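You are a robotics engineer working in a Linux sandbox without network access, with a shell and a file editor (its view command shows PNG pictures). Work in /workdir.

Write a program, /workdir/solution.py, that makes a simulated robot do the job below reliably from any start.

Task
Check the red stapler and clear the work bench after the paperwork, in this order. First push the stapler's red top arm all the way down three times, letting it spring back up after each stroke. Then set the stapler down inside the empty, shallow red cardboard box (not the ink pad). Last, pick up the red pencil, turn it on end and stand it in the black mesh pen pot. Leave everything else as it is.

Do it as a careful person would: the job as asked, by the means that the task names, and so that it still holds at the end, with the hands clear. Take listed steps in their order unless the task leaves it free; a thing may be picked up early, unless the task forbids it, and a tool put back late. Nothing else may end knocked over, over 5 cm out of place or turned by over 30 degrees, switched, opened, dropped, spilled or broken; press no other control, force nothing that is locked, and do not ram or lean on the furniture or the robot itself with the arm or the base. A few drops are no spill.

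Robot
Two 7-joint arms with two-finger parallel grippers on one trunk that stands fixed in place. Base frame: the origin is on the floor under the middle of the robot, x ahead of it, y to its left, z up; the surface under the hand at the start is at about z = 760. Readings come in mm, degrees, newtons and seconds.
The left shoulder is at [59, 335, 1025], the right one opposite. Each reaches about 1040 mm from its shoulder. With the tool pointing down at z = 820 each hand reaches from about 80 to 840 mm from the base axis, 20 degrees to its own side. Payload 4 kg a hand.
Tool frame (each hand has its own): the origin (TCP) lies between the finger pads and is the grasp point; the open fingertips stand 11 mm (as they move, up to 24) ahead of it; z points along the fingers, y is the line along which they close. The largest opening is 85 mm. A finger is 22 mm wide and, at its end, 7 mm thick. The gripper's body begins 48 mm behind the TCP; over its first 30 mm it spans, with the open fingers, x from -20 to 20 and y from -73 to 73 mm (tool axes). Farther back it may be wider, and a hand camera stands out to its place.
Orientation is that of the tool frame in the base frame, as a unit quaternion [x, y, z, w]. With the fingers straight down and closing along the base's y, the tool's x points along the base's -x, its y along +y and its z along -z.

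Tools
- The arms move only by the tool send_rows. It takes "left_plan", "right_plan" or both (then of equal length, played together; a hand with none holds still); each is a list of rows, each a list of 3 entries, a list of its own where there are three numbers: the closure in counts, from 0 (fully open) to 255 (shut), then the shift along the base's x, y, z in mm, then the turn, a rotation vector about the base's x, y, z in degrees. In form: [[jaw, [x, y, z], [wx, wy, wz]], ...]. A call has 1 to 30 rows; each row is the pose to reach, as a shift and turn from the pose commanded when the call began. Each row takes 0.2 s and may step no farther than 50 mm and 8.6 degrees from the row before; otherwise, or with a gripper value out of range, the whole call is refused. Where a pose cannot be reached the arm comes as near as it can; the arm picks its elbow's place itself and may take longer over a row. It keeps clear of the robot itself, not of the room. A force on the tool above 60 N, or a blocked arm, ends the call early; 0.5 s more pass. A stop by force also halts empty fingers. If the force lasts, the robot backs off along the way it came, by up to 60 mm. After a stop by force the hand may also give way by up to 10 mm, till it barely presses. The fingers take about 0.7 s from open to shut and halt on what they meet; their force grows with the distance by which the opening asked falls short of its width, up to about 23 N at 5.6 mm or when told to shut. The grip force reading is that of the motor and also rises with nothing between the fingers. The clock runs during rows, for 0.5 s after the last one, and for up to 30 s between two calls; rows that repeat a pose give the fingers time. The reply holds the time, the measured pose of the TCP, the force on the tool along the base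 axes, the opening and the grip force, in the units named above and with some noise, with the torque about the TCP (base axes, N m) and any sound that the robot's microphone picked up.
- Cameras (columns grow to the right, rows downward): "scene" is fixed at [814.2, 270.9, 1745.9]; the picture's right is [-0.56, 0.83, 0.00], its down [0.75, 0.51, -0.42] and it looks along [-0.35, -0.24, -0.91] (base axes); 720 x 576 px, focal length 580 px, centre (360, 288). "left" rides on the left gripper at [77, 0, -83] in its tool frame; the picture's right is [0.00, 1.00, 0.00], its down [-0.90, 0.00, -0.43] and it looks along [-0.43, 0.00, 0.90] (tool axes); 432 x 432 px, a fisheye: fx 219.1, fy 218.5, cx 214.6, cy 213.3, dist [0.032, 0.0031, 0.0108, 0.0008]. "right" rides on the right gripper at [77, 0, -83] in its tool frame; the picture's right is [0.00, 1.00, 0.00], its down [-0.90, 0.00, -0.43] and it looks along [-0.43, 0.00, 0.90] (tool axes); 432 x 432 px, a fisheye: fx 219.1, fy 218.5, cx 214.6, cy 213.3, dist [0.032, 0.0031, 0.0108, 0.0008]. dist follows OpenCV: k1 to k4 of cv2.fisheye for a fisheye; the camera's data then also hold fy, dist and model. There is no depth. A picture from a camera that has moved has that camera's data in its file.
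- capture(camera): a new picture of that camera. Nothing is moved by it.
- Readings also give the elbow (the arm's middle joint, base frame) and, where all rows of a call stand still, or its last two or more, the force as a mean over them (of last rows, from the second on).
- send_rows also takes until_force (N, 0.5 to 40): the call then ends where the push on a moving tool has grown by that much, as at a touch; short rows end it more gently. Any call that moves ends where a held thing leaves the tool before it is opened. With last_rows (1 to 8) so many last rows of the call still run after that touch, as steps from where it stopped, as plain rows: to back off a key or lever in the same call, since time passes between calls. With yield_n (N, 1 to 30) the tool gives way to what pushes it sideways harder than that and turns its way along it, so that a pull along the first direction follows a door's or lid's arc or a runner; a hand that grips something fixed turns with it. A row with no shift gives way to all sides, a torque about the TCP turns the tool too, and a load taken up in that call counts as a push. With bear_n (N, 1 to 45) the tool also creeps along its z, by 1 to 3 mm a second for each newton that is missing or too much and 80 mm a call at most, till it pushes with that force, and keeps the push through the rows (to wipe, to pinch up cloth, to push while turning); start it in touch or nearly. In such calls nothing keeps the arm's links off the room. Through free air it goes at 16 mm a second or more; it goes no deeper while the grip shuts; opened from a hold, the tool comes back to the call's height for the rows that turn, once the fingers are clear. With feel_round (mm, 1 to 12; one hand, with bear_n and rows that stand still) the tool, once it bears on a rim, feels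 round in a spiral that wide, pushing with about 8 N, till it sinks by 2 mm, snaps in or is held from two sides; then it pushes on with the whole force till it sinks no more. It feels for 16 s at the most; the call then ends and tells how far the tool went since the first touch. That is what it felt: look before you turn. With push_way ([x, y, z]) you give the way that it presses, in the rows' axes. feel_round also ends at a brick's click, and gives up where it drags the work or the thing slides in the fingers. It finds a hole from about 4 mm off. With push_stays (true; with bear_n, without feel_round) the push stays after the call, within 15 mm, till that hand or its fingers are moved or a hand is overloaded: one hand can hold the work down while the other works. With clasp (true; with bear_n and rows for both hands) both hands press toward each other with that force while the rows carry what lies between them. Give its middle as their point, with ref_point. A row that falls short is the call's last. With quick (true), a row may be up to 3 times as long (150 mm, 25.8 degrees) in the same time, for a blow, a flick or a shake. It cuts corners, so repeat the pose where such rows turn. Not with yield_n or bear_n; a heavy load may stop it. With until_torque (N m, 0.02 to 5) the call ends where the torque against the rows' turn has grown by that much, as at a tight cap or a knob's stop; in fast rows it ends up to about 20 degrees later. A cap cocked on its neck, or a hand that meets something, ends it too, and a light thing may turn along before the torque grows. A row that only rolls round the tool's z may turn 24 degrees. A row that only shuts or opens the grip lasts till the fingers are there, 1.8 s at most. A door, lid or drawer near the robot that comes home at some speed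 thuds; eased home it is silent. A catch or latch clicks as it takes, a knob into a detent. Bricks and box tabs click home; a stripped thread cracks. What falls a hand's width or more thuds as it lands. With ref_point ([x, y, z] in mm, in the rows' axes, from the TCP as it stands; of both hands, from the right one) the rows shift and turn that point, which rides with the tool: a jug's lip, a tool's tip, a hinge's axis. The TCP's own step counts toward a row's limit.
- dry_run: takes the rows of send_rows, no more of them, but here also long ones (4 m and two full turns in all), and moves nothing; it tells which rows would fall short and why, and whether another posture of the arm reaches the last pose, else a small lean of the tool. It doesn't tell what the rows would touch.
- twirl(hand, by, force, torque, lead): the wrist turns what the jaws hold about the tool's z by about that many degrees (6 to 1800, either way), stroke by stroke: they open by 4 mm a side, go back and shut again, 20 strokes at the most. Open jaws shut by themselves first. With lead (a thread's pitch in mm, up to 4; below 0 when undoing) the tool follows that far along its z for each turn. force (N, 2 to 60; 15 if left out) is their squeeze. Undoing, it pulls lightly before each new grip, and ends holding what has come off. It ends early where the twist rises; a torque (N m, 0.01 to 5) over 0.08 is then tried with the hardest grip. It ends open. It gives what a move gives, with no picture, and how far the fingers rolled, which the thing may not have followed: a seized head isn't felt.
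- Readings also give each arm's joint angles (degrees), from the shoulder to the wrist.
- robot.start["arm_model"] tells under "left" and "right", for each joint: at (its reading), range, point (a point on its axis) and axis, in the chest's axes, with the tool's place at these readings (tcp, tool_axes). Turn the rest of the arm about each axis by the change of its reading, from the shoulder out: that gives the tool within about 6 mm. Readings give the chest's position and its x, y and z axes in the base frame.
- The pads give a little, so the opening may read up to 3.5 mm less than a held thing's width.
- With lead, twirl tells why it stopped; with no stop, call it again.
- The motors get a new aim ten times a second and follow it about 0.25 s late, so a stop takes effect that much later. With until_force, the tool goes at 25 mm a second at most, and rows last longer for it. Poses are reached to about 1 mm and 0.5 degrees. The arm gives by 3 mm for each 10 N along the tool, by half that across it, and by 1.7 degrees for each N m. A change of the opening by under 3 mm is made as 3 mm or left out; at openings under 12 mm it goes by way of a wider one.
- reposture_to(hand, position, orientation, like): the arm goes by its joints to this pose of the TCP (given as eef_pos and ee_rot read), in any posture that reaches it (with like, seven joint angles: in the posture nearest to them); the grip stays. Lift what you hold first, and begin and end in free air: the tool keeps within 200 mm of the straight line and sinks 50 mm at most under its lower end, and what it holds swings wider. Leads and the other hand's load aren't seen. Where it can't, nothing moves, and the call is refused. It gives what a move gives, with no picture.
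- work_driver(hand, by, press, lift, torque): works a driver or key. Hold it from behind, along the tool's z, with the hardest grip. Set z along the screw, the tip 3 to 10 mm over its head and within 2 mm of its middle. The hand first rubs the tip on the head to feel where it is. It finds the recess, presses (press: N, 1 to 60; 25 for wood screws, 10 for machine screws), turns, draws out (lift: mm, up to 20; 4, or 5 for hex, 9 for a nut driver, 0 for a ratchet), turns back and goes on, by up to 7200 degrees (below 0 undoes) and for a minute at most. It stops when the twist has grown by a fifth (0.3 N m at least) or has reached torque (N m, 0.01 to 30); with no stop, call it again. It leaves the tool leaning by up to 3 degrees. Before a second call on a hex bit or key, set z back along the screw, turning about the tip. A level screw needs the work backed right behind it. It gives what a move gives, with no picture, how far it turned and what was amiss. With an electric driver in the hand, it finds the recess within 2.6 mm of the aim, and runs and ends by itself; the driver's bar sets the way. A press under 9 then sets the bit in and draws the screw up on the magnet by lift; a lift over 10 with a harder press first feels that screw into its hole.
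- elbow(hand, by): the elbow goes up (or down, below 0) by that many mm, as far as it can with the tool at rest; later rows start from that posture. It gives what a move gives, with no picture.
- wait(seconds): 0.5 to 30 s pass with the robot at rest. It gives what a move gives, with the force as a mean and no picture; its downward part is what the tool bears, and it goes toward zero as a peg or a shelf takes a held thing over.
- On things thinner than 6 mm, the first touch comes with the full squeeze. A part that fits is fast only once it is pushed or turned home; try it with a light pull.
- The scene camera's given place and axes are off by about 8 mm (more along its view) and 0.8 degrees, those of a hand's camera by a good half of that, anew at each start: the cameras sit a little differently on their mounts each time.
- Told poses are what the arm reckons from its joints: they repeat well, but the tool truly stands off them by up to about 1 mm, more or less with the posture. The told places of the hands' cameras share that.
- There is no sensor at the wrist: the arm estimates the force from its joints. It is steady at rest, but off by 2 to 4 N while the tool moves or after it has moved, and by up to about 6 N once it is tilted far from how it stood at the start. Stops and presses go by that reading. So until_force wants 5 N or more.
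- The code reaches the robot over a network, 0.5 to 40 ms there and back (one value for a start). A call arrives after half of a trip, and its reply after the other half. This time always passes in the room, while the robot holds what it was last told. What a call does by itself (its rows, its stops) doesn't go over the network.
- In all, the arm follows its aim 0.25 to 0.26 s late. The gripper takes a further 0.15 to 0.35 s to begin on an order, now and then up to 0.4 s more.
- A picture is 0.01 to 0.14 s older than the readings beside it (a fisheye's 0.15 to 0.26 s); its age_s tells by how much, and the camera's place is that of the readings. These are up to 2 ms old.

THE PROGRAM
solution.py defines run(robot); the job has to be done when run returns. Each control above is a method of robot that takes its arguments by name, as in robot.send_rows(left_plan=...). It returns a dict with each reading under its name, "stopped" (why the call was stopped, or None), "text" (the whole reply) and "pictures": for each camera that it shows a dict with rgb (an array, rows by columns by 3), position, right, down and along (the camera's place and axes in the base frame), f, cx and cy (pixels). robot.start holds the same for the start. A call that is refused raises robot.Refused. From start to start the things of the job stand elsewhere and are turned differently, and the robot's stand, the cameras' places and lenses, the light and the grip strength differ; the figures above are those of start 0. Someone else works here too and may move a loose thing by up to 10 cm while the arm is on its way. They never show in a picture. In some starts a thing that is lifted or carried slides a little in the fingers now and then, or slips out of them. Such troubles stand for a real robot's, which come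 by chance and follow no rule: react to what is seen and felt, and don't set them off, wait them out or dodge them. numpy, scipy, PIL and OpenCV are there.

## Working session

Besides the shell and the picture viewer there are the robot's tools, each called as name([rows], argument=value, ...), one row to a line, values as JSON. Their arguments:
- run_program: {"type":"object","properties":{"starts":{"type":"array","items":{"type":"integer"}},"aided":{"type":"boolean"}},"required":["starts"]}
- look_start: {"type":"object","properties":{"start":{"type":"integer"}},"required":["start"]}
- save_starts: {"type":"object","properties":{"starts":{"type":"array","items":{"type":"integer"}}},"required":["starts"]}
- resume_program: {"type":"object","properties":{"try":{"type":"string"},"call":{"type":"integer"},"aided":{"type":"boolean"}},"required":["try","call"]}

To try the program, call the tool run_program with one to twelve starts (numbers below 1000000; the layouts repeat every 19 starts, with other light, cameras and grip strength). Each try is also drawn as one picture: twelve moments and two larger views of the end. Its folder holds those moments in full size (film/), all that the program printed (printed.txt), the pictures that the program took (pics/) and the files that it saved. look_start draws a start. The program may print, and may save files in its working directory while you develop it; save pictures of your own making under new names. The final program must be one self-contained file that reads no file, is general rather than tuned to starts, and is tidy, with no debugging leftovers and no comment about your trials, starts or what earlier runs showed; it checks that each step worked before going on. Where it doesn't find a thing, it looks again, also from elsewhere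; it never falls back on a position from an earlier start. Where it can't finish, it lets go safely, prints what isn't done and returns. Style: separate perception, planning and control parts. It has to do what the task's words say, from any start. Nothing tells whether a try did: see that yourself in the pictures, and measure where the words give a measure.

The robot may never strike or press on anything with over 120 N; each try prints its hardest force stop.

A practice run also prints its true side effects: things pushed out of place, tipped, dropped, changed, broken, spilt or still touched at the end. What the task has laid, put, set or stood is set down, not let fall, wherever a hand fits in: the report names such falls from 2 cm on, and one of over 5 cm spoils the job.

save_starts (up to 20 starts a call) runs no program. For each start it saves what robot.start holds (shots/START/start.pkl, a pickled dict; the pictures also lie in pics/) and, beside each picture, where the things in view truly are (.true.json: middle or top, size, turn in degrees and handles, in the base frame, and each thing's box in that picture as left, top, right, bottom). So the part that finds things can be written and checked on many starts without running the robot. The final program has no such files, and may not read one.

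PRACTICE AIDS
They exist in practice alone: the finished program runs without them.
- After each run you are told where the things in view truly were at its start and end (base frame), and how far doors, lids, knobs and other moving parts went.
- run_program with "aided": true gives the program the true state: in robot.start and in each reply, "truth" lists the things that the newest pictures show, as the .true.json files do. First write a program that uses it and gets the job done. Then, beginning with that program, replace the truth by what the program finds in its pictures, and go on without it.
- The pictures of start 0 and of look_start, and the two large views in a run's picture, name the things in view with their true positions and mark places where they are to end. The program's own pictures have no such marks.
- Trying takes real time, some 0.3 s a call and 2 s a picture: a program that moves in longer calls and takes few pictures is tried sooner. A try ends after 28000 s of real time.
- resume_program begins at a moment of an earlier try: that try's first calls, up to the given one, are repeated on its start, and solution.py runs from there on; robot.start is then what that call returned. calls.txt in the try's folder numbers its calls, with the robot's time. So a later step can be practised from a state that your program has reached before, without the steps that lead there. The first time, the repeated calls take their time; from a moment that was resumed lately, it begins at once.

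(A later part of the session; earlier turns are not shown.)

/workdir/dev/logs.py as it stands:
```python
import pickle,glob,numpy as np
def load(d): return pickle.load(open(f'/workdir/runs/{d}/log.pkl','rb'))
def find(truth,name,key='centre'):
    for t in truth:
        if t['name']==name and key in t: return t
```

```bash
cd /workdir && cat parts/b2_things.py
```

```text
def oblong(length, width):
    return lambda along, across: (np.abs(along) < length / 2) & (np.abs(across) < width / 2)


def disc(radius):
    return lambda along, across: np.hypot(along, across) < radius


def likely_places(region, step, yaws, layers, count=3):
    """Best places for a template made of layers (height, map of a grid, inner and outer shape):
    the map is high in the inner shape and low between the two."""
    grids = [Grid(*region, step, BENCH_Z + layer[0]) for layer in layers]
    maps = [layer[1](grid).astype(np.float32) for layer, grid in zip(layers, grids)]
    offsets = step * (np.indices((2 * int(115 / step) + 1,) * 2) - int(115 / step))
    best = np.full(maps[0].shape, -np.inf)
    best_yaw = np.zeros(maps[0].shape)
    for yaw in yaws:
        along, across = (np.tensordot(heading(a)[:2], offsets, 1) for a in (yaw, yaw + 90))
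        score = 0.0
        for values, (_, _, inner, outer) in zip(maps, layers):
            inside, around = inner(along, across), outer(along, across) & ~inner(along, across)
            kernel = (inside / inside.sum() - around / around.sum()).astype(np.float32)
            score = score + cv2.filter2D(values, -1, kernel, borderType=cv2.BORDER_CONSTANT) / len(layers)
        best_yaw[score > best] = yaw
        best = np.maximum(best, score)
    places = []
    for _ in range(count):
        row, column = np.unravel_index(best.argmax(), best.shape)
        if best[row, column] < 0.15:
            break
        point = grids[0].point(row, column)
        places.append(Frame.level([*point[:2], BENCH_Z], best_yaw[row, column]))
        best[np.linalg.norm(grids[0].points - point, axis=2) < 35] = -np.inf
    return places


def thin_parts(image, size):
    """How far each pixel stands out from all that is wider than the size."""
    return cv2.morphologyEx(image, cv2.MORPH_TOPHAT, cv2.getStructuringElement(cv2.MORPH_ELLIPSE, (size, size)))


def nearest_edges(view, image, contrast, pixels, normals, reach):
    """For each pixel: the way to the best edge along its normal, how clear that edge is (0 to 1),
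    and whether the pixel is in view."""
    offsets = np.arange(-reach - 2.5, reach + 2.6, 0.5)
    profiles = view.sample(image, pixels[:, None] + normals[:, None] * offsets[:, None])
    means = np.lib.stride_tricks.sliding_window_view(profiles, 5, axis=1).mean(axis=2)
    response, offsets = contrast(means[:, :-6], means[:, 6:]), offsets[5:-5]
    seen = np.isfinite(response[:, np.abs(offsets) <= 1]).all(axis=1)
    response = np.nan_to_num(response)
    peak = (response * (1 - 0.3 * np.abs(offsets) / reach))[:, 1:-1].argmax(axis=1) + 1
    before, strength, after = (response[np.arange(len(peak)), peak + k] for k in (-1, 0, 1))
    return offsets[peak] + 0.5 * peak_offset(before, strength, after), ramp(strength, 0.3, 1.0) * seen, seen


def fit_outline(view, image, contrast, body, guess, spread, reach, least):
    """Moves a convex body till its outline lies on the image's edges. The spread tells how free
    it is along and about its own axes, the reach how far off the guess may be. The score is
    that of the worse of its two level directions, and drops if less than the least share is seen."""
    spread = np.array(spread, float)
    free = np.flatnonzero(spread)
    step = np.zeros(6)
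    scale = view.mm_per_pixel(guess.place(body.mean(axis=0)))
    for pixel_reach in np.ceil(np.geomspace(max(3.0, reach / scale), 3.0, 7)):
        frame = guess.moved(step)
        first, second, share = view.outline(frame.place(body))
        rim = body[first] * (1 - share) + body[second] * share
        pixels = view.project(frame.place(rim))
        tangents = view.project(frame.place(rim + 0.01 * (body[second] - body[first]))) - pixels
        normals = tangents[:, ::-1] * [1, -1] / (np.linalg.norm(tangents, axis=1, keepdims=True) + 1e-9)
        normals *= np.sign(((pixels - pixels.mean(axis=0)) * normals).sum())
        misses, trust, seen = nearest_edges(view, image, contrast, pixels, normals, pixel_reach)
        slopes = np.stack([((view.project(guess.moved(step + nudge).place(rim)) - pixels) * normals).sum(axis=1)
                           for nudge in 0.1 * np.eye(6)[free]], axis=1) / 0.1
        change = np.zeros(len(free))
        for tolerance in (pixel_reach, pixel_reach / 2, pixel_reach / 3):
            weights = trust / (1 + ((misses - slopes @ change) / tolerance) ** 2)
            change = np.linalg.solve((slopes.T * weights) @ slopes + np.diag(spread[free] ** -2.0),
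                                     slopes.T @ (weights * misses) - step[free] / spread[free] ** 2)
        step[free] += change
    agreement = trust * np.exp(-0.5 * ((misses - slopes @ change) / (1.0 + 0.4 / scale)) ** 2)
    facing = slopes[:, :2] ** 2 / ((slopes[:, :2] ** 2).sum(axis=1, keepdims=True) + 1e-9)
    scores = agreement @ facing / np.maximum(seen @ facing, least * facing.sum(axis=0) + 1e-9)
    return replace(guess.moved(step), score=float(scores.min()))


def best_of(frames):
    return max(frames, key=lambda frame: frame.score, default=None)


class Stapler:
    """Origin under its middle, x towards its nose. It is seen by its red top arm."""

    NAME = "stapler"
    SURE = 0.6
    # Cross-sections of the arm: place along it, half width, lower and upper edge.
    SECTIONS = np.array([
        (-72.1, 10.8, 25, 41.6), (-68.3, 16.7, 28, 43.7), (-50, 17.7, 31, 47.8), (-21, 18.1, 37, 54.6),
        (16, 18.6, 40, 59.8), (44, 17.5, 45, 59.1), (60.3, 16, 46, 58.3), (65, 12, 45.5, 57.6),
        (67, 5, 45, 56.2)])
    PROFILE = np.array([(1.0, 0.0), (0.99, 0.54), (0.92, 0.75), (0.5, 1.0)])    # shares of width, height
    ARM = np.array([(along, side * half * wide, low + (high - low) * tall)
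                    for (along, half, low, high), (wide, tall), side
                    in itertools.product(SECTIONS, PROFILE, (-1, 1))])
    BASE = lattice((-75, -25, 25, 75), (-19, 19), (0, 12))
    BODY = np.vstack([ARM, BASE])
    STANDING, ASKEW, HELD = (30, 30, 0, 0, 0, 20), (20, 20, 6, 4, 8, 15), (15, 1.5, 5, 0.5, 5, 1.5)

    @staticmethod
    def contrast(inside, outside):
        return np.abs(inside - outside) / 0.18 * ramp(inside, -0.1, 0.1) * (1 - ramp(inside, 0.58, 0.68))

    @classmethod
    def fit(cls, view, guess, least=0.3, spread=STANDING):
        return fit_outline(view, view.crimson, cls.contrast, cls.ARM, guess, spread, 10.0, least)

    @classmethod
    def fit_held(cls, view, guess):
        """In the fingers it may have slid along itself or swung about the pads."""
        fitted = cls.fit(view, guess, spread=cls.HELD)
        if fitted.score > 0.8:
            return fitted
        return best_of([fitted] + [cls.fit(view, guess.moved((slide, 0, 0, 0, swing, 0)), spread=cls.HELD)
                                   for slide in (-14, 0, 14) for swing in (-10, 0, 10)])

    @classmethod
    def find(cls, view, region, least=0.85, askew=False):
        """With askew, it may also rest on the box's wall."""
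        def colours(grid):
            scarlet = ramp(view.crimson, 0.0, 0.25) - ramp(view.crimson, 0.55, 0.68)
            return np.nan_to_num(grid.seen_by(view, scarlet), nan=0.3)

        places = likely_places(region, 3.0, np.arange(0, 180, 7.5),
                               [(45, colours, oblong(138, 32), oblong(180, 75))])
        places = [place.moved((0, 0, 0, 0, 0, turn)) for place in places for turn in (0, 180)]
        standing = best_of(cls.fit(view, place, least) for place in places)
        if standing is None or standing.score > 0.75 or not askew:
            return standing
        propped = best_of(cls.fit(view, place.moved((0, 0, lift, 0, pitch, 0)), least, cls.ASKEW)
                          for place in places[:2] for lift, pitch in ((4, 0), (15, -10), (15, 10), (26, 0)))
        return propped if propped.score > standing.score + 0.15 else standing


class Box:
    """Origin under its middle, x along its length."""

    NAME = "box"
    SURE = 0.55
    LENGTH, WIDTH, HEIGHT, WALL, FLOOR = 170.0, 112.0, 26.0, 3.0, 4.0
    BODY = lattice((-LENGTH / 2, LENGTH / 2), (-WIDTH / 2, WIDTH / 2), (0, HEIGHT))

    @staticmethod
    def contrast(inside, outside):
        return (inside - outside) / 0.5 * ramp(inside, 0.2, 0.45)

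    @classmethod
    def fit(cls, view, guess, least=0.2):
        return fit_outline(view, view.crimson, cls.contrast, cls.BODY, guess, (30, 30, 1, 0, 0, 20), 16.0, least)

    @classmethod
    def find(cls, view, region, least=0.7):
        def colours(grid):
            return np.nan_to_num(grid.seen_by(view, ramp(view.crimson, 0.1, 0.6)), nan=0.4)

        places = likely_places(region, 4.0, np.arange(0, 180, 7.5),
                               [(16, colours, oblong(cls.LENGTH, cls.WIDTH), oblong(200, 150))])
        return best_of(cls.fit(view, place.moved((0, 0, 0, 0, 0, turn)), least)
                       for place in places for turn in (0, 90))

    @classmethod
    def contains(cls, box, stapler):
        inside = np.array([cls.LENGTH, cls.WIDTH]) / 2 - cls.WALL
        return bool((np.abs(box.local(stapler.place(Stapler.BASE))[:, :2]) < inside + 2.5).all())


class Pot:
    """Origin under its middle."""

    NAME = "pen pot"
    SURE = 0.55
    RADIUS, HEIGHT, FLOOR, PENS_HEIGHT = 40.0, 98.0, 4.0, 132.0
    BODY = (RADIUS * heading(np.arange(0, 360, 7.5))[:, None] + np.outer((0, HEIGHT), UP)).reshape(-1, 3)

    @staticmethod
    def contrast(inside, outside):
        return (outside - inside) / 0.35

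    @classmethod
    def fit(cls, view, guess, least=0.6):
        return fit_outline(view, view.brightness, cls.contrast, cls.BODY, guess, (20, 20, 0, 0, 0, 0), 8.0, least)

    @classmethod
    def find(cls, view, region, least=0.85):
        def blacks(grid):
            return np.nan_to_num(grid.seen_by(view, view.blackness), nan=0.3)

        layers = [(cls.FLOOR, blacks, disc(cls.RADIUS), disc(60)), (cls.HEIGHT, blacks, disc(cls.RADIUS), disc(50))]
        return best_of(cls.fit(view, place, least) for place in likely_places(region, 2.5, [0], layers, count=5))

    @classmethod
    def pens_bearing(cls, view, pot):
        """Which way its pens lean: seen from above, they cover the wood that shows through the mesh."""
        bearings = np.arange(0, 360, 5.0)
        ring = pot.position + cls.HEIGHT * UP + np.arange(30, 36)[:, None, None] * heading(bearings)
        black = np.nan_to_num(view.sample(view.blackness, view.project(ring)), nan=0.5).mean(axis=0)
        nearness = np.exp(-0.5 * (wrap(bearings[:, None] - bearings) / 20) ** 2)
        return float(bearings[(nearness @ black).argmax()])


class Pencil:
    """Origin in the middle of its coloured part, x towards its bare point."""

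    NAME = "pencil"
    SURE = 0.65
    HALF, POINT, RADIUS = 80, 14.0, 4.0
    FERRULE = (np.abs(np.arange(2 * HALF + 1) - 17) <= 7).astype(float)    # mm by mm from the eraser

    @classmethod
    def best_line(cls, view, guess, reach, grain, slide):
        """The line of the guess's x-y plane that runs along a crimson ridge, with the ridge's
        height and colour at each mm of it."""
        along = np.arange(-cls.HALF - slide, cls.HALF + slide + 1)
        across = np.arange(-2 * reach - 8, 2 * reach + 8.01, grain)
        points = lattice(along, across, (0,)).reshape(len(along), len(across), 3)
        strip = view.sample(view.crimson, view.project(guess.place(points)))
        side = int(7 / grain)
        colours = strip[:, side:-side]
        heights = colours - np.fmax(strip[:, :-2 * side], strip[:, 2 * side:])
        ends = np.array(list(itertools.product(np.arange(-reach, reach + 0.01, grain), repeat=2)))
        middles, slopes = ends.mean(axis=1), (ends[:, 1] - ends[:, 0]) / (2 * cls.HALF)
        columns = np.round((middles[:, None] + slopes[:, None] * along - across[side]) / grain).astype(int)
        rows = np.arange(len(along))
        best = np.nan_to_num(np.clip(heights, 0, 1))[rows, columns].sum(axis=1).argmax()
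        line = guess.moved((0, middles[best], 0, 0, 0, np.degrees(np.arctan(slopes[best]))))
        return line, heights[rows, columns[best]], colours[rows, columns[best]]

    @classmethod
    def fit(cls, view, guess, least=0.35, reach=10.0, slide=25):
        """Looks for it in the guess's x-y plane, so far across and along from the guess."""
        line = cls.best_line(view, guess, reach, 1.0, slide)[0]
        line, heights, colours = cls.best_line(view, line, 2.0, 0.25, slide)
        ridge, red = ramp(heights, 0.1, 0.3), ramp(colours, 0.0, 0.25)
        shifts = np.arange(-slide, slide + 1)
        matches = np.array([np.correlate(np.nan_to_num(ridge - 0.5), 1 - ferrule)
                            - np.correlate(np.nan_to_num(red - 0.5), ferrule) - 0.05 * np.abs(shifts) - doubt
                            for ferrule, doubt in ((cls.FERRULE, 0.0), (cls.FERRULE[::-1], 1.5))])
        flipped, first = np.unravel_index(matches.argmax(), matches.shape)
        marks = (ridge * (0.6 + 0.4 * red))[first:first + len(cls.FERRULE)]
        score = np.nansum(marks) / max(np.isfinite(marks).sum(), least * len(marks))
        return replace(line.moved((shifts[first], 0, 0, 0, 0, 180 * flipped)), score=float(score))

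    @classmethod
    def find(cls, view, region, least=0.85):
        def ridges(grid):
            return ramp(thin_parts(np.nan_to_num(grid.seen_by(view, view.crimson), nan=1.0), 9), 0.1, 0.5)

        places = likely_places(region, 2.0, np.arange(0, 180, 4),
                               [(cls.RADIUS, ridges, oblong(2 * cls.HALF, 7), oblong(2 * cls.HALF, 30))], count=4)
        return best_of(cls.fit(view, place.moved((0, 0, cls.RADIUS, 0, 0, 0)), least) for place in places)

    @classmethod
    def standing_in(cls, view, pot):
        """How well the view shows it leaning on the pot's rim with its foot on the pot's floor."""
        feet = lattice(np.arange(-33, 34, 6), np.arange(-33, 34, 6), (Pot.FLOOR,))
        feet = feet[np.hypot(feet[:, 0], feet[:, 1]) < 36][:, None]
        ways = 34 * heading(np.arange(0, 360, 5.0)) + Pot.HEIGHT * UP - feet
        ways /= np.linalg.norm(ways, axis=2, keepdims=True)
        points = pot.position + feet[:, :, None] + ways[:, :, None] * np.arange(70, 150, 4.0)[:, None]
        marks = ramp(thin_parts(view.crimson, 13), 0.1, 0.3) * ramp(view.crimson, 0.1, 0.3)
        marks = view.sample(marks, view.project(points.reshape(-1, *points.shape[2:])))
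        return float(np.nan_to_num(marks).mean(axis=1).max())


THINGS = (Stapler, Box, Pot, Pencil)


def bare_spots(views, spots, length, width):
    """Those of the spots (frames) round which the views show nothing but the bench's wood."""
    patch = lattice(np.linspace(-length / 2, length / 2, 17), np.linspace(-width / 2, width / 2, 9), (0,))
    points = np.array([spot.place(patch) for spot in spots])
    wood = np.zeros(points.shape[:2])
    for view in views:
        wood = np.fmax(wood, view.sample(view.woodiness, view.project(points)))
    return [spot for spot, share in zip(spots, wood.mean(axis=1)) if share > 0.98]


class Eyes:
    """Takes pictures and remembers where each thing was seen last."""

    def __init__(self, robot, arms):
        self.robot, self.arms = robot, arms
        self.corrections = {}
        self.things = {}
        self.overviews = []

    def view(self, camera):
        """A new picture, with the hands masked out."""
        picture = self.robot.capture(camera=camera)["pictures"][camera]
        view = View(picture, self.corrections.get(camera, np.zeros(6)))
        margin = 3 if camera in self.corrections else 14
        for hand in HANDS:
            parts = gripper_parts(self.arms.opening(hand)) + ([] if hand == camera else [HAND_OUTLINE])
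            for part in parts:
                view.hide(self.arms.frame(hand).place(part), margin)
        return view

    def keep(self, kind, frame):
        """Remember a sighting if it is a sure one."""
        if frame is None or frame.score < kind.SURE:
            return None
        self.things[kind] = frame
        return frame

    def scan(self, views, kinds=THINGS):
        """Search the whole bench for these things."""
        for kind in kinds:
            self.keep(kind, best_of(filter(None, (kind.find(view, WORK_AREA) for view in views))))

    def find_near(self, kind, view, **options):
        """Search round the place where a thing was seen last."""
        middle = self.things[kind].position[:2]
        return self.keep(kind, kind.find(view, (middle - 260, middle + 260), **options))

    def follow(self, kind, view):
        """Fit a thing that should still be about where it was, and may be partly hidden."""
        return self.keep(kind, kind.fit(view, self.things[kind]))
```

```bash
cd /workdir && cat parts/c_plan.py; echo ------------; cat parts/d_ctrl.py
```

```text
# Outline of a hand in its tool frame, without the fingers.
HAND_OUTLINE = np.vstack([
    lattice((-20, 20), (-73, -36, 0, 36, 73), (-48, -78)),     # palm and knuckles
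    lattice((-38, 38), (-38, 0, 38), (-85, -130)),             # body
    lattice((-66,), (-18, 18), (-85, -135)),                   # block opposite the camera
    lattice((60, 95), (-20, 20), (-80, -110)),                 # camera
    lattice((92,), (-50, 0, 50), (-145, -180)),                # housing above the camera
    lattice((-48, 48), (-48, 48), (-200, -260, -330)),         # wrist
])


@dataclass
class Obstacle:
    """An upright block on the bench with rounded plan corners."""
    centre: np.ndarray
    yaw: float
    half_length: float
    half_width: float
    rounding: float
    top: float

    def distance(self, points):
        offset = points[..., :2] - self.centre[:2]
        along = np.abs(offset @ heading(self.yaw)[:2]) - self.half_length
        across = np.abs(offset @ heading(self.yaw + 90)[:2]) - self.half_width
        beside = np.hypot(np.maximum(along, 0), np.maximum(across, 0)) - self.rounding
        return np.maximum(beside, points[..., 2] - self.top)


class Kinematics:
    """One arm's chain, worked out for many postures at once."""

    def __init__(self, start, hand):
        model = start["arm_model"][hand]
        chest, origin = np.array(start["chest axes"]), np.array(start["chest position"])
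        self.zero = np.radians(model["at"])
        self.limits = np.radians(model["range"])
        self.points = np.array(model["point"]) @ chest + origin
        self.axes = np.array(model["axis"]) @ chest
        self.axes /= np.linalg.norm(self.axes, axis=1, keepdims=True)
        self.tcp = np.array(model["tcp"]) @ chest + origin
        self.tool = (np.array(model["tool_axes"]) @ chest).T
        self.shoulder = self.points[1]

    def forward(self, joints):
        """TCP, tool axes, and each joint's point and axis."""
        turn = np.tile(np.eye(3), (len(joints), 1, 1))
        shift = np.zeros((len(joints), 3))
        points, axes = [], []
        for i, (point, axis) in enumerate(zip(self.points, self.axes)):
            points.append(turn @ point + shift)
            axes.append(turn @ axis)
            angle = (joints[:, i] - self.zero[i])[:, None, None]
            cross = np.cross(np.eye(3), axis)
            turn = turn @ (np.eye(3) + np.sin(angle) * cross + (1 - np.cos(angle)) * cross @ cross)
            shift = points[-1] - turn @ point
        return turn @ self.tcp + shift, turn @ self.tool, np.stack(points, 1), np.stack(axes, 1)

    def follow(self, joints, position, rotation):
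        """Least joint motion to a nearby pose, as the arm itself moves. Also gives what is
        left of the way and the joints' points."""
        for _ in range(3):
            tcp, tool, points, axes = self.forward(joints)
            swing = np.cross(tool, rotation, axis=1).sum(axis=2) / 2
            error = np.hstack([(position - tcp) / 300, swing])
            columns = np.concatenate([np.cross(axes, tcp[:, None] - points) / 300, axes], axis=2)
            normal = columns.transpose(0, 2, 1) @ columns + 1e-3 * np.eye(6)
            joints = joints + (columns @ np.linalg.solve(normal, error[..., None]))[..., 0]
        return joints, 300 * np.linalg.norm(error, axis=1), points

    def skeleton(self, joints):
        """Points along the arm from the elbow to the TCP."""
        tcp, _, points, _ = self.forward(joints)
        elbow, wrist = points[:, 3], points[:, 5]
        return np.stack([a + (b - a) * t for a, b in ((elbow, wrist), (wrist, tcp))
                         for t in (0.0, 0.25, 0.5, 0.75, 1.0)], axis=1)


class Planner:
    """Picks among routes (lists of poses) by playing them on the arms' models."""

    JOINT_MARGIN = 6.0
    LEAST_ELBOW_BEND = 20.0
    ARM_SPACING = 165.0
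    CLEARANCE = 8.0
    CLUTTER_HEIGHT = 30.0
    SIDE_LIMIT = 580.0

    def __init__(self, start):
        self.chains = {hand: Kinematics(start, hand) for hand in HANDS}

    def choose(self, hand, state, routes, costs=None, obstacles=(), load=None, other_arm=True):
        """The cheapest route that can be driven, as (index, route, cost), or None. The
        route's yaws are unwrapped the way round that the wrist has to go."""
        routes = np.array(routes, float)
        start = state.pose(hand)
        costs = np.zeros(len(routes)) if costs is None else np.array(costs, float)
        origin = np.arange(len(routes))
        routes = np.concatenate([np.tile(start, (len(routes), 1, 1)), routes], axis=1)
        for leg in range(1, routes.shape[1]):
            turn = wrap(routes[:, leg, 3] - routes[:, leg - 1, 3])
            routes[:, leg, 3] = routes[:, leg - 1, 3] + turn
            wide = np.abs(turn) > 15
            other_way = routes[wide]
            other_way[:, leg, 3] -= 360 * np.sign(turn[wide])
            keep = np.abs(other_way[:, leg, 3] - start[3]) < 350
            routes = np.concatenate([routes, other_way[keep]])
            origin = np.concatenate([origin, origin[wide][keep]])
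        neighbour = None
        if other_arm:
            other = other_hand(hand)
            neighbour = self.chains[other].skeleton(state.joints(other)[None])[0]
        total = costs[origin] + self.play(hand, state.joints(hand), routes, obstacles, load, neighbour)
        best = int(np.argmin(total))
        if not np.isfinite(total[best]):
            return None
        return int(origin[best]), routes[best, 1:], float(total[best])

    def play(self, hand, joints, routes, obstacles, load, neighbour):
        """Cost of each route: infinite where it cannot be driven, low where it is easy."""
        chain = self.chains[hand]
        joints = np.tile(joints, (len(routes), 1))
        alive = np.arange(len(routes))
        cost, strain = np.zeros(len(routes)), np.zeros(len(routes))
        allowed = None
        for leg in range(1, routes.shape[1]):
            way = routes[:, leg] - routes[:, leg - 1]
            steps = max(row_count(w, 40.0, 8.0) for w in way[alive])
            for step in range(0 if leg == 1 else 1, steps + 1):
                poses = routes[alive, leg - 1] + way[alive] * step / steps
                rotation = tool_axes(poses[:, 3], poses[:, 4])
                moved, error, points = chain.follow(joints[alive], poses[:, :3], rotation)
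                travel = np.degrees(np.abs(moved - joints[alive])).max(axis=1)
                joints[alive] = moved
                room = self.room(chain, moved, poses, rotation, points, obstacles, load, neighbour)
                if allowed is None:
                    allowed = np.minimum(room[0] - 1.0, 0.0)    # a tight start may be left
                cost[alive] += travel / 200
                tight = np.clip(1 - room / np.array([25.0, 25.0, 60.0, 15.0, 40.0]), 0, None)
                strain[alive] = np.maximum(strain[alive], (tight ** 2).sum(axis=1))
                alive = alive[(room >= allowed).all(axis=1) & (error < 3.0) & (travel < 30.0)]
                if not len(alive):
                    return np.full(len(routes), np.inf)
        total = np.full(len(routes), np.inf)
        total[alive] = cost[alive] + 3 * strain[alive]
        return total

    def room(self, chain, joints, poses, rotation, points, obstacles, load, neighbour):
        """What is left of the margins to joint ends, full stretch, the other arm, things on
        the bench, and the room's sides."""
        count = len(joints)
        to_end = np.minimum(joints - chain.limits[:, 0], chain.limits[:, 1] - joints)
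        to_end = np.degrees(to_end).min(axis=1) - self.JOINT_MARGIN
        bend = np.degrees(joints[:, 3]) - self.LEAST_ELBOW_BEND
        spacing = np.full(count, np.inf)
        if neighbour is not None:
            gaps = chain.skeleton(joints)[:, :, None] - neighbour
            spacing = np.linalg.norm(gaps, axis=3).min(axis=(1, 2)) - self.ARM_SPACING
        outline = HAND_OUTLINE if load is None else np.vstack([HAND_OUTLINE, load])
        outline = outline @ rotation.transpose(0, 2, 1) + poses[:, None, :3]
        clear = outline[:, :len(HAND_OUTLINE), 2].min(axis=1) - BENCH_Z - self.CLUTTER_HEIGHT
        for obstacle in obstacles:
            clear = np.minimum(clear, obstacle.distance(outline).min(axis=1))
        sides = self.SIDE_LIMIT - np.abs(points[:, 3:, 1]).max(axis=1)
        sides = np.minimum(sides, points[:, 3, 2] - BENCH_Z - 250)
        return np.stack([to_end, bend, spacing, clear - self.CLEARANCE, sides], axis=1)


def other_hand(hand):
    return HANDS[1 - HANDS.index(hand)]


def row_count(way, step, turn):
    return int(max(1, np.ceil(np.linalg.norm(way[:3]) / step), np.ceil(np.hypot(*way[3:]) / turn)))
------------


class Stopped(Exception):
    """A move ended early."""


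class Arms:
    """Drives the hands and keeps the newest readings."""

    ROWS_PER_CALL = 20

    def __init__(self, robot):
        self.robot = robot
        self.reply = robot.start
        self.jaw = {hand: 0 for hand in HANDS}

    def frame(self, hand):
        return (np.array(self.reply[hand + "_eef_pos"], float),
                Rotation.from_quat(self.reply[hand + "_ee_rot"]).as_matrix())

    def pose(self, hand):
        position, axes = self.frame(hand)
        return pose_of(position, np.degrees(np.arctan2(axes[0, 1], -axes[1, 1])),
                       np.degrees(np.arctan2(axes[2, 0], -axes[2, 2])))

    def joints(self, hand):
        return np.radians(self.reply[hand + "_joint angles"])

    def opening(self, hand):
        return self.reply[hand + "_opening"]

    def push(self, hand):
        return self.reply[hand + "_wrist_force"][2]

    def send(self, hand, rows, **options):
        plan = [[self.jaw[hand], [float(v) for v in shift], [float(v) for v in turn]]
                for shift, turn in rows]
        self.reply = self.robot.send_rows(**{hand + "_plan": plan}, **options)
        return self.reply["stopped"]

    def drive(self, hand, route, step=40.0, turn=8.0, **options):
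        """Go through the poses of a route. Gives why it was stopped, or None."""
        here = self.pose(hand)
        route = np.array(route, float)
        poses = []
        for goal in route:
            count = row_count(goal - here, step, turn)
            poses += [here + (goal - here) * k / count for k in range(1, count + 1)]
            here = goal
        calls = int(np.ceil(len(poses) / self.ROWS_PER_CALL))
        for part in np.array_split(np.array(poses), calls):
            position, axes = self.frame(hand)
            turns = Rotation.from_matrix(tool_axes(part[:, 3], part[:, 4]) @ axes.T)
            stopped = self.send(hand, zip(part[:, :3] - position, turns.as_rotvec(degrees=True)), **options)
            if stopped:
                return stopped
        return None

    def shift(self, hand, by, step=10.0, rest=0, **options):
        """Move the commanded pose by a vector, whatever the tool bears on."""
        by = np.array(by, float)
        count = int(max(1, np.ceil(np.linalg.norm(by) / step)))
        rows = [(by * min(k, count) / count, np.zeros(3)) for k in range(1, count + rest + 1)]
        return self.send(hand, rows, **options)

    def set_jaws(self, hand, opening):
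        self.jaw[hand] = int(np.clip(round(255 * (1 - opening / 85.0)), 0, 255))
        self.shift(hand, (0, 0, 0), rest=1)
```

```bash
cd /workdir && cat dev/e3.py; echo ------; cat dev/e4.py; echo ------; cat dev/P.py; echo -----; cat dev/lib.py; ls runs; ls runs/004_start* | head -40
```

```text
import pickle,builtins
np.set_printoptions(suppress=True)
_f=open('notes.txt','w')
def print(*a): builtins.print(*a,file=_f,flush=True)
def find(truth,name,key='centre'):
    for t in truth:
        if t['name']==name and key in t: return t
class J:
    def __init__(s,robot):
        s.r=robot; s.a=Arms(robot); s.p=Planner(robot.start); s.log=[]; s.T={}; s.upd(robot.start['truth'])
    def upd(s,T):
        for n,k in [('stapler','centre'),('red card box','centre'),('pencil','centre'),('pen pot','top')]:
            t=find(T,n,k)
            if t:
                o=s.T.get(n)
                if o and np.linalg.norm(np.array(o[k])-t[k])>2: print('   %.1f'%s.a.reply['time'],n,o[k],o['yaw'],'->',t[k],t['yaw'],t.get('tilt'))
                s.T[n]=t
    def cap(s,c,tag):
        r=s.r.capture(camera=c); s.log.append((tag,c,r,dict(s.a.reply,pictures=None))); s.upd(r['truth'])
    def go(s,h,routes,costs=None,tag='',**kw):
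        c=s.p.choose(h,s.a,routes,costs)
        if c is None: print('NO ROUTE',h,tag); raise Stopped()
        st=s.a.drive(h,c[1],**kw)
        e=s.a.pose(h)-c[1][-1]; e[3]=wrap(e[3])
        if st or np.abs(e).max()>2.5: print('%.1f'%s.a.reply['time'],tag,h,'STOP',st,e.round(1),s.a.reply[h+'_joint angles'],s.a.opening(h))
        if 'heard' in s.a.reply: print(tag,'heard',s.a.reply['heard'])
        s.upd(s.a.reply['truth'])
        return c
    def park(s,h):
        sg=1 if h=='left' else -1; p=s.a.pose(h); p[2]=max(p[2],960)
        s.go(h,[[p,pose_of([400,sg*400,1060],sg*-90)]],tag='park')
    def calib(s,h):
        sg=1 if h=='left' else -1
        for tag,P,y,t in [('c1',[700,sg*60,1040],-sg*100,10),('c2',[660,sg*100,1000],-sg*10,40),('c3',[700,sg*120,1020],sg*60,5)]:
            s.go(h,[[pose_with(np.array(P,float),CAMERA_IN_TOOL,y,t)]],tag=tag); s.cap(h,tag)
    def near(s,p): return min(HANDS,key=lambda h:np.linalg.norm(s.p.chains[h].shoulder[:2]-np.array(p)[:2]))
    def rel(s,h,n):
        t=s.T[n]; p,R=s.a.frame(h); print('   in hand',n,(R.T@(np.array(t['centre'])-p)).round(1),'tilt',t['tilt'],'yaw',round(wrap(t['yaw']-s.a.pose(h)[3]),1),'op',s.a.opening(h),'t',s.a.reply['time'])
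    def stapler(s):
        for att in range(5):
            box=s.T['red card box']; t=s.T['stapler']; c=np.array(t['centre']); bc=np.array(box['centre'])
            if np.linalg.norm((c-bc)[:2])<20: return
            hb=s.near(bc); h=hb if np.linalg.norm(s.p.chains[hb].shoulder[:2]-c[:2])<680 else s.near(c)
            for k in range(3):
                t=s.T['stapler']; c=np.array(t['centre'])
                s.go(h,[[pose_of([c[0],c[1],z],t['yaw']+f,tl) for z in (940,880)] for f in(0,180) for tl in (0,15)],[0,3,0.5,3.5],tag='hover'); s.cap(h,'stapler_hover')
                if np.linalg.norm(np.array(s.T['stapler']['centre'])-c)<3: break
            s.a.set_jaws(h,65); P=s.a.pose(h); P[2]=c[2]+9
            s.go(h,[[P]],tag='down'); s.a.set_jaws(h,0); s.cap(h,'stapler_grasp'); s.rel(h,'stapler')
            s.go(h,[[raised(P,45)]],tag='lift',step=15); s.cap(h,'stapler_lift'); s.rel(h,'stapler')
            if s.a.opening(h)>20:
                direct=np.linalg.norm(s.p.chains[h].shoulder[:2]-bc[:2])<690
                for k in range(3):
                    box=s.T['red card box']; bc=np.array(box['centre'])
                    if direct: goal=bc; ys=[box['yaw']+90,box['yaw']-90]
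                    else:
                        pc=np.array(s.T['pencil']['centre']); pd=heading(s.T['pencil']['yaw']); ys=[0,180]
                        cand=[np.array([x,y,0]) for x in (560,590,620) for y in range(-60,61,20)]
                        goal=max(cand,key=lambda g:min(min(np.linalg.norm((g+[u,0,0]-pc-pd*v)[:2]) for u in(-60,0,60) for v in(-80,-40,0,40,80)),np.linalg.norm((g-bc)[:2])-100))
                    s.go(h,[[pose_of([goal[0],goal[1],P[2]+45],y,P[4])] for y in ys],tag='carry',step=20,turn=6); s.cap(h,'stapler_carried'); s.rel(h,'stapler')
                    if s.a.opening(h)<20 or np.linalg.norm(np.array(s.T['red card box']['centre'])-bc)<3: break
                if s.a.opening(h)>20:
                    st=s.a.shift(h,[0,0,-55],until_force=6); print('   set down',s.a.pose(h).round(1),st and st[:60]); s.rel(h,'stapler')
            s.a.set_jaws(h,62); s.go(h,[[raised(s.a.pose(h),90)]],tag='up'); s.a.set_jaws(h,85); s.cap(h,'stapler_left'); s.park(h); s.cap('scene','after_stapler')
    def pencil(s):
        for att in range(3):
            h='right'; o='left'; pot=np.array(s.T['pen pot']['top'])
            b=bearing(pot-s.p.chains[o].shoulder)
            s.go(o,[[pose_with(pot+[0,0,310],CAMERA_IN_TOOL,b,40)]],tag='pot top'); s.cap(o,'pot_top'); s.park(o)
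            for k in range(3):
                t=s.T['pencil']; c=np.array(t['centre']); R=[]
                for f in (0,180):
                    g=pose_with(c+heading(t['yaw']+f)*60,np.array([6,0,21.]),t['yaw']+f,-15); R.append([raised(g,150),raised(g,70)])
                ch=s.go(h,R,[abs(wrap(t['yaw']+f-30))/100 for f in (0,180)],tag='pencil hover'); s.cap(h,'pencil_hover')
                if np.linalg.norm(np.array(s.T['pencil']['centre'])-c)<3: break
            s.a.set_jaws(h,28); s.go(h,[[raised(ch[1][-1],-55)]]); st=s.a.shift(h,[0,0,-22],until_force=5); print('   table',s.a.pose(h).round(1),st and st[:50])
            s.a.shift(h,[0,0,1.5]); s.a.set_jaws(h,0); s.cap(h,'pencil_grasp'); s.rel(h,'pencil')
            P=raised(s.a.pose(h),40); s.go(h,[[P]],tag='plift',step=15); s.cap(h,'pencil_lift'); s.rel(h,'pencil')
            tip=np.array([6,0,21.])+146*np.array([-np.cos(np.radians(15)),0,np.sin(np.radians(15))])
            if s.a.opening(h)>2:
                pot=np.array(s.T['pen pot']['top']); b=bearing(pot-s.p.chains[h].shoulder)
                R=[[raised(P,60),pose_with(pot+[-150,-100,100],tip,b+d,67),pose_with(pot+[-100,-60,145],tip,b+d,67),pose_with(pot+[8,-12,145],tip,b+d,67)] for d in(-15,0,15)]
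                s.go(h,R,tag='pcarry',step=20,turn=6); s.cap('scene','pencil_over'); s.rel(h,'pencil'); print('   q',s.a.reply[h+'_joint angles'])
            if s.a.opening(h)>2:
                y=s.a.pose(h)[3]; R=[];C=[]
                for d in (-25,0,25):
                    cp=pot+heading(y+90+d)*270+[0,0,290]
                    R.append([pose_with(cp,CAMERA_IN_TOOL,y+90+d,-30)]); C.append(abs(d)/30)
                    R.append([pose_with(cp,CAMERA_IN_TOOL,y-90+d,80)]); C.append(abs(d)/30+1)
                try: ch=s.go(o,R,C,tag='observe'); print('   obs',ch[0],ch[2]); s.cap(o,'pencil_side')
                except Stopped: pass
                s.cap(h,'pencil_own'); s.rel(h,'pencil')
                pot=np.array(s.T['pen pot']['top'])
                g=pose_with(pot+[19,-8,145],tip,y,67); s.go(h,[[g]]); 
                st=s.a.shift(h,[0,0,-155],until_force=5); print('   inserted',s.a.pose(h).round(1),g[2]-145,st and st[:90]); s.cap(o,'pencil_in'); s.rel(h,'pencil')
                s.a.set_jaws(h,40); s.a.shift(h,-s.a.frame(h)[1][:,2]*60); s.cap(o,'pencil_done'); print(s.T['pencil'])
                s.park(o); s.park(h); s.cap('scene','end'); return
            s.a.set_jaws(h,85); s.park(h); s.cap('scene','pencil_lost')
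def run(robot):
    j=J(robot)
    try:
        j.park('left'); j.calib('right'); j.park('right'); j.calib('left'); j.park('left'); j.cap('scene','parked')
        j.stapler(); j.pencil()
    except Stopped: pass
    finally: pickle.dump(j.log,open('log.pkl','wb'))
------
import pickle,builtins
def run(robot):
    a=Arms(robot); p=Planner(robot.start); log=[]
    def cap(c,tag):
        r=robot.capture(camera=c); log.append((tag,c,r,dict(a.reply,pictures=None)))
    def go(h,P):
        c=p.choose(h,a,[[P]])
        if c is None: print('no route'); return False
        a.drive(h,c[1]); return True
    def park(h):
        sg=1 if h=='left' else -1; go(h,pose_of([400,sg*400,1060],sg*-90))
    park('left')
    for h in ('right','left'):
        sg=1 if h=='left' else -1
        for tag,P,y,t in [('c0',[480,sg*120,980],-sg*170,0),('c1',[700,sg*60,1040],-sg*100,10),('c2',[660,sg*100,1000],-sg*10,40),('c3',[700,sg*120,1020],sg*60,5),('c4',[640,sg*60,960],sg*10,0)]:
            if go(h,pose_with(np.array(P,float),CAMERA_IN_TOOL,y,t)):
                if tag in('c1','c2'): cap(h,tag+'early')
                a.shift(h,(0,0,0),rest=0); cap(h,tag)
                if tag=='c2':
                    a.reply=robot.wait(seconds=2); cap(h,tag+'late')
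        park(h)
    cap('scene','parked')
    pickle.dump(log,open('log.pkl','wb'))
------
import glob,pickle,sys
for f in sorted(glob.glob('/workdir/parts/[a-e]*.py')): exec(compile(open(f).read(),f,'exec'))
from logs import load,find
np.set_printoptions(precision=2,suppress=True,linewidth=200)
def tframe(L,h): return Frame(np.array(L[h+'_eef_pos']),Rotation.from_quat(L[h+'_ee_rot']).as_matrix())
def mkview(e,corr=None):
    tag,c,r,L=e[:4]
    if corr is None and len(e)>4: corr=e[4]
    v=View(r['pictures'][c],np.zeros(6) if corr is None else corr)
    for h in HANDS:
        for part in gripper_parts(L[h+'_opening'])+([] if h==c else [HAND_OUTLINE]): v.hide(tframe(L,h).place(part),3 if corr is not None else 14)
    return v
RUNS=['004_start0']+['005_start%d'%s for s in (1,2,3,4,7,9,10,13)]
KINDS={'stapler':Stapler,'red card box':Box,'pencil':Pencil,'pen pot':Pot}
def err(n,s,t):
    c=np.array(t.get('centre') or t['top']); y=t['yaw']+(180 if n=='stapler' else 90 if n=='red card box' else 0)
    d=(s.position-c+(6.5*heading(y) if n=='pencil' else 0))[:2]
    return np.array([d@heading(y)[:2],d@heading(y+90)[:2],0 if n=='pen pot' else wrap(s.yaw-y,180 if n=='red card box' else 360)])
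def draw(v,items,half=110,size=440,centre=None):
    im=v.picture['rgb'].copy(); im[v.clear==0]=im[v.clear==0]*.7+[0,0,50]; k=size/(2*half); pts=[]
    for K,f in items:
        if f is None: continue
        if K is Pencil: pts.append(v.project(f.place(lattice(np.linspace(-80,80,17),(-7,7),(0,)))))
        else:
            W=f.place(K.ARM if K is Stapler else K.BODY); a,b,sh=v.outline(W,70); pts.append(v.project(W[a]*(1-sh)+W[b]*sh))
    c=np.array(centre if centre is not None else np.clip(pts[0].mean(0),half,np.array(im.shape[1::-1])-half) if pts else (216,216),float)
    im=cv2.warpAffine(im,np.array([[k,0,size/2-k*c[0]],[0,k,size/2-k*c[1]]]),(size,size),flags=cv2.INTER_CUBIC)
    for P in pts:
        for q in P: cv2.circle(im,tuple(np.clip((q-c)*k+size/2,-99,2000).round().astype(int).tolist()),1,(0,255,0),-1)
    return im
def sheet(ims,n=4,out='/workdir/dev/m.png',labels=None):
    ims=[i.copy() for i in ims]
    for i,l in zip(ims,labels or []): cv2.putText(i,l,(4,16),0,.5,(255,255,0),1)
    while len(ims)%n: ims.append(ims[0]*0)
    cv2.imwrite(out,np.vstack([np.hstack(ims[i:i+n]) for i in range(0,len(ims),n)])[...,::-1])
-----
import numpy as np, cv2, pickle, time
from scipy.spatial.transform import Rotation as Rot

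def down(yaw, tilt=0.0):
    """tool x points along yaw; tilt>0 swings tool z towards tool x"""
    c,s=np.cos(np.radians(yaw)),np.sin(np.radians(yaw))
    R=np.array([[c,s,0],[s,-c,0],[0,0,-1.0]]).T
    return R@Rot.from_euler('y',tilt,degrees=True).as_matrix()

class B:
    def __init__(s,robot):
        s.r=robot; s.last=robot.start; s.jaw={'left':0,'right':0}; s.log=[]; s.n=0
        s.cmd={h:s.pose(h) for h in s.jaw}
    def pose(s,h):
        return np.array(s.last[h+'_eef_pos'],float),Rot.from_quat(s.last[h+'_ee_rot']).as_matrix()
    def go(s,h,p=None,R=None,jaw=None,step=40,ang=8,hold=0,spin=0,**kw):
        p0,R0=s.cmd[h]
        p=p0 if p is None else np.array(p,float); R=R0 if R is None else R
        if jaw is not None: s.jaw[h]=jaw
        w=Rot.from_matrix(R@R0.T).as_rotvec(degrees=True)
        if spin and np.sign(w[2])!=spin and np.linalg.norm(w)>1:
            w=w*(1-360/np.linalg.norm(w))
        n=int(max(1,np.ceil(np.linalg.norm(p-p0)/step),np.ceil(np.linalg.norm(w)/ang)))
        i=0
        while i<n:
            m=min(20,n-i)
            rows=[[s.jaw[h],list((p-p0)*k/n),list(w*k/n)] for k in range(1,m+1)]
            i+=m
            if i==n: rows+=[rows[-1]]*hold
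            s.last=s.r.send_rows(**{h+'_plan':rows},**kw)
            if s.last['stopped']: break
        s.cmd[h]=(p,R)
        if s.last['stopped']:
            s.cmd[h]=s.pose(h)
        return s.last
    def show(s,h,tag=''):
        L=s.last
        print(tag,L['time'],L[h+'_eef_pos'],'F',L[h+'_wrist_force'],'T',L[h+'_ft_torque'],'op',L[h+'_opening'],L[h+'_finger_force'],'q',L[h+'_joint angles'],L['stopped'])
    def cap(s,c,tag=''):
        r=s.r.capture(camera=c)
        s.log.append((tag,c,r,dict(s.last,pictures=None)))
        return r
    def save(s): pickle.dump(s.log,open('log.pkl','wb'))
def find(truth,name,key='centre'):
    for t in truth:
        if t['name']==name and key in t: return t
002_start0
003_start0
004_start0
005_start1
005_start10
005_start13
005_start2
005_start3
005_start4
005_start7
005_start9
007_start0
007_start12
007_start5
007_start8
calls.txt
film
film.png
log.pkl
pics
printed.txt
solution.py
```

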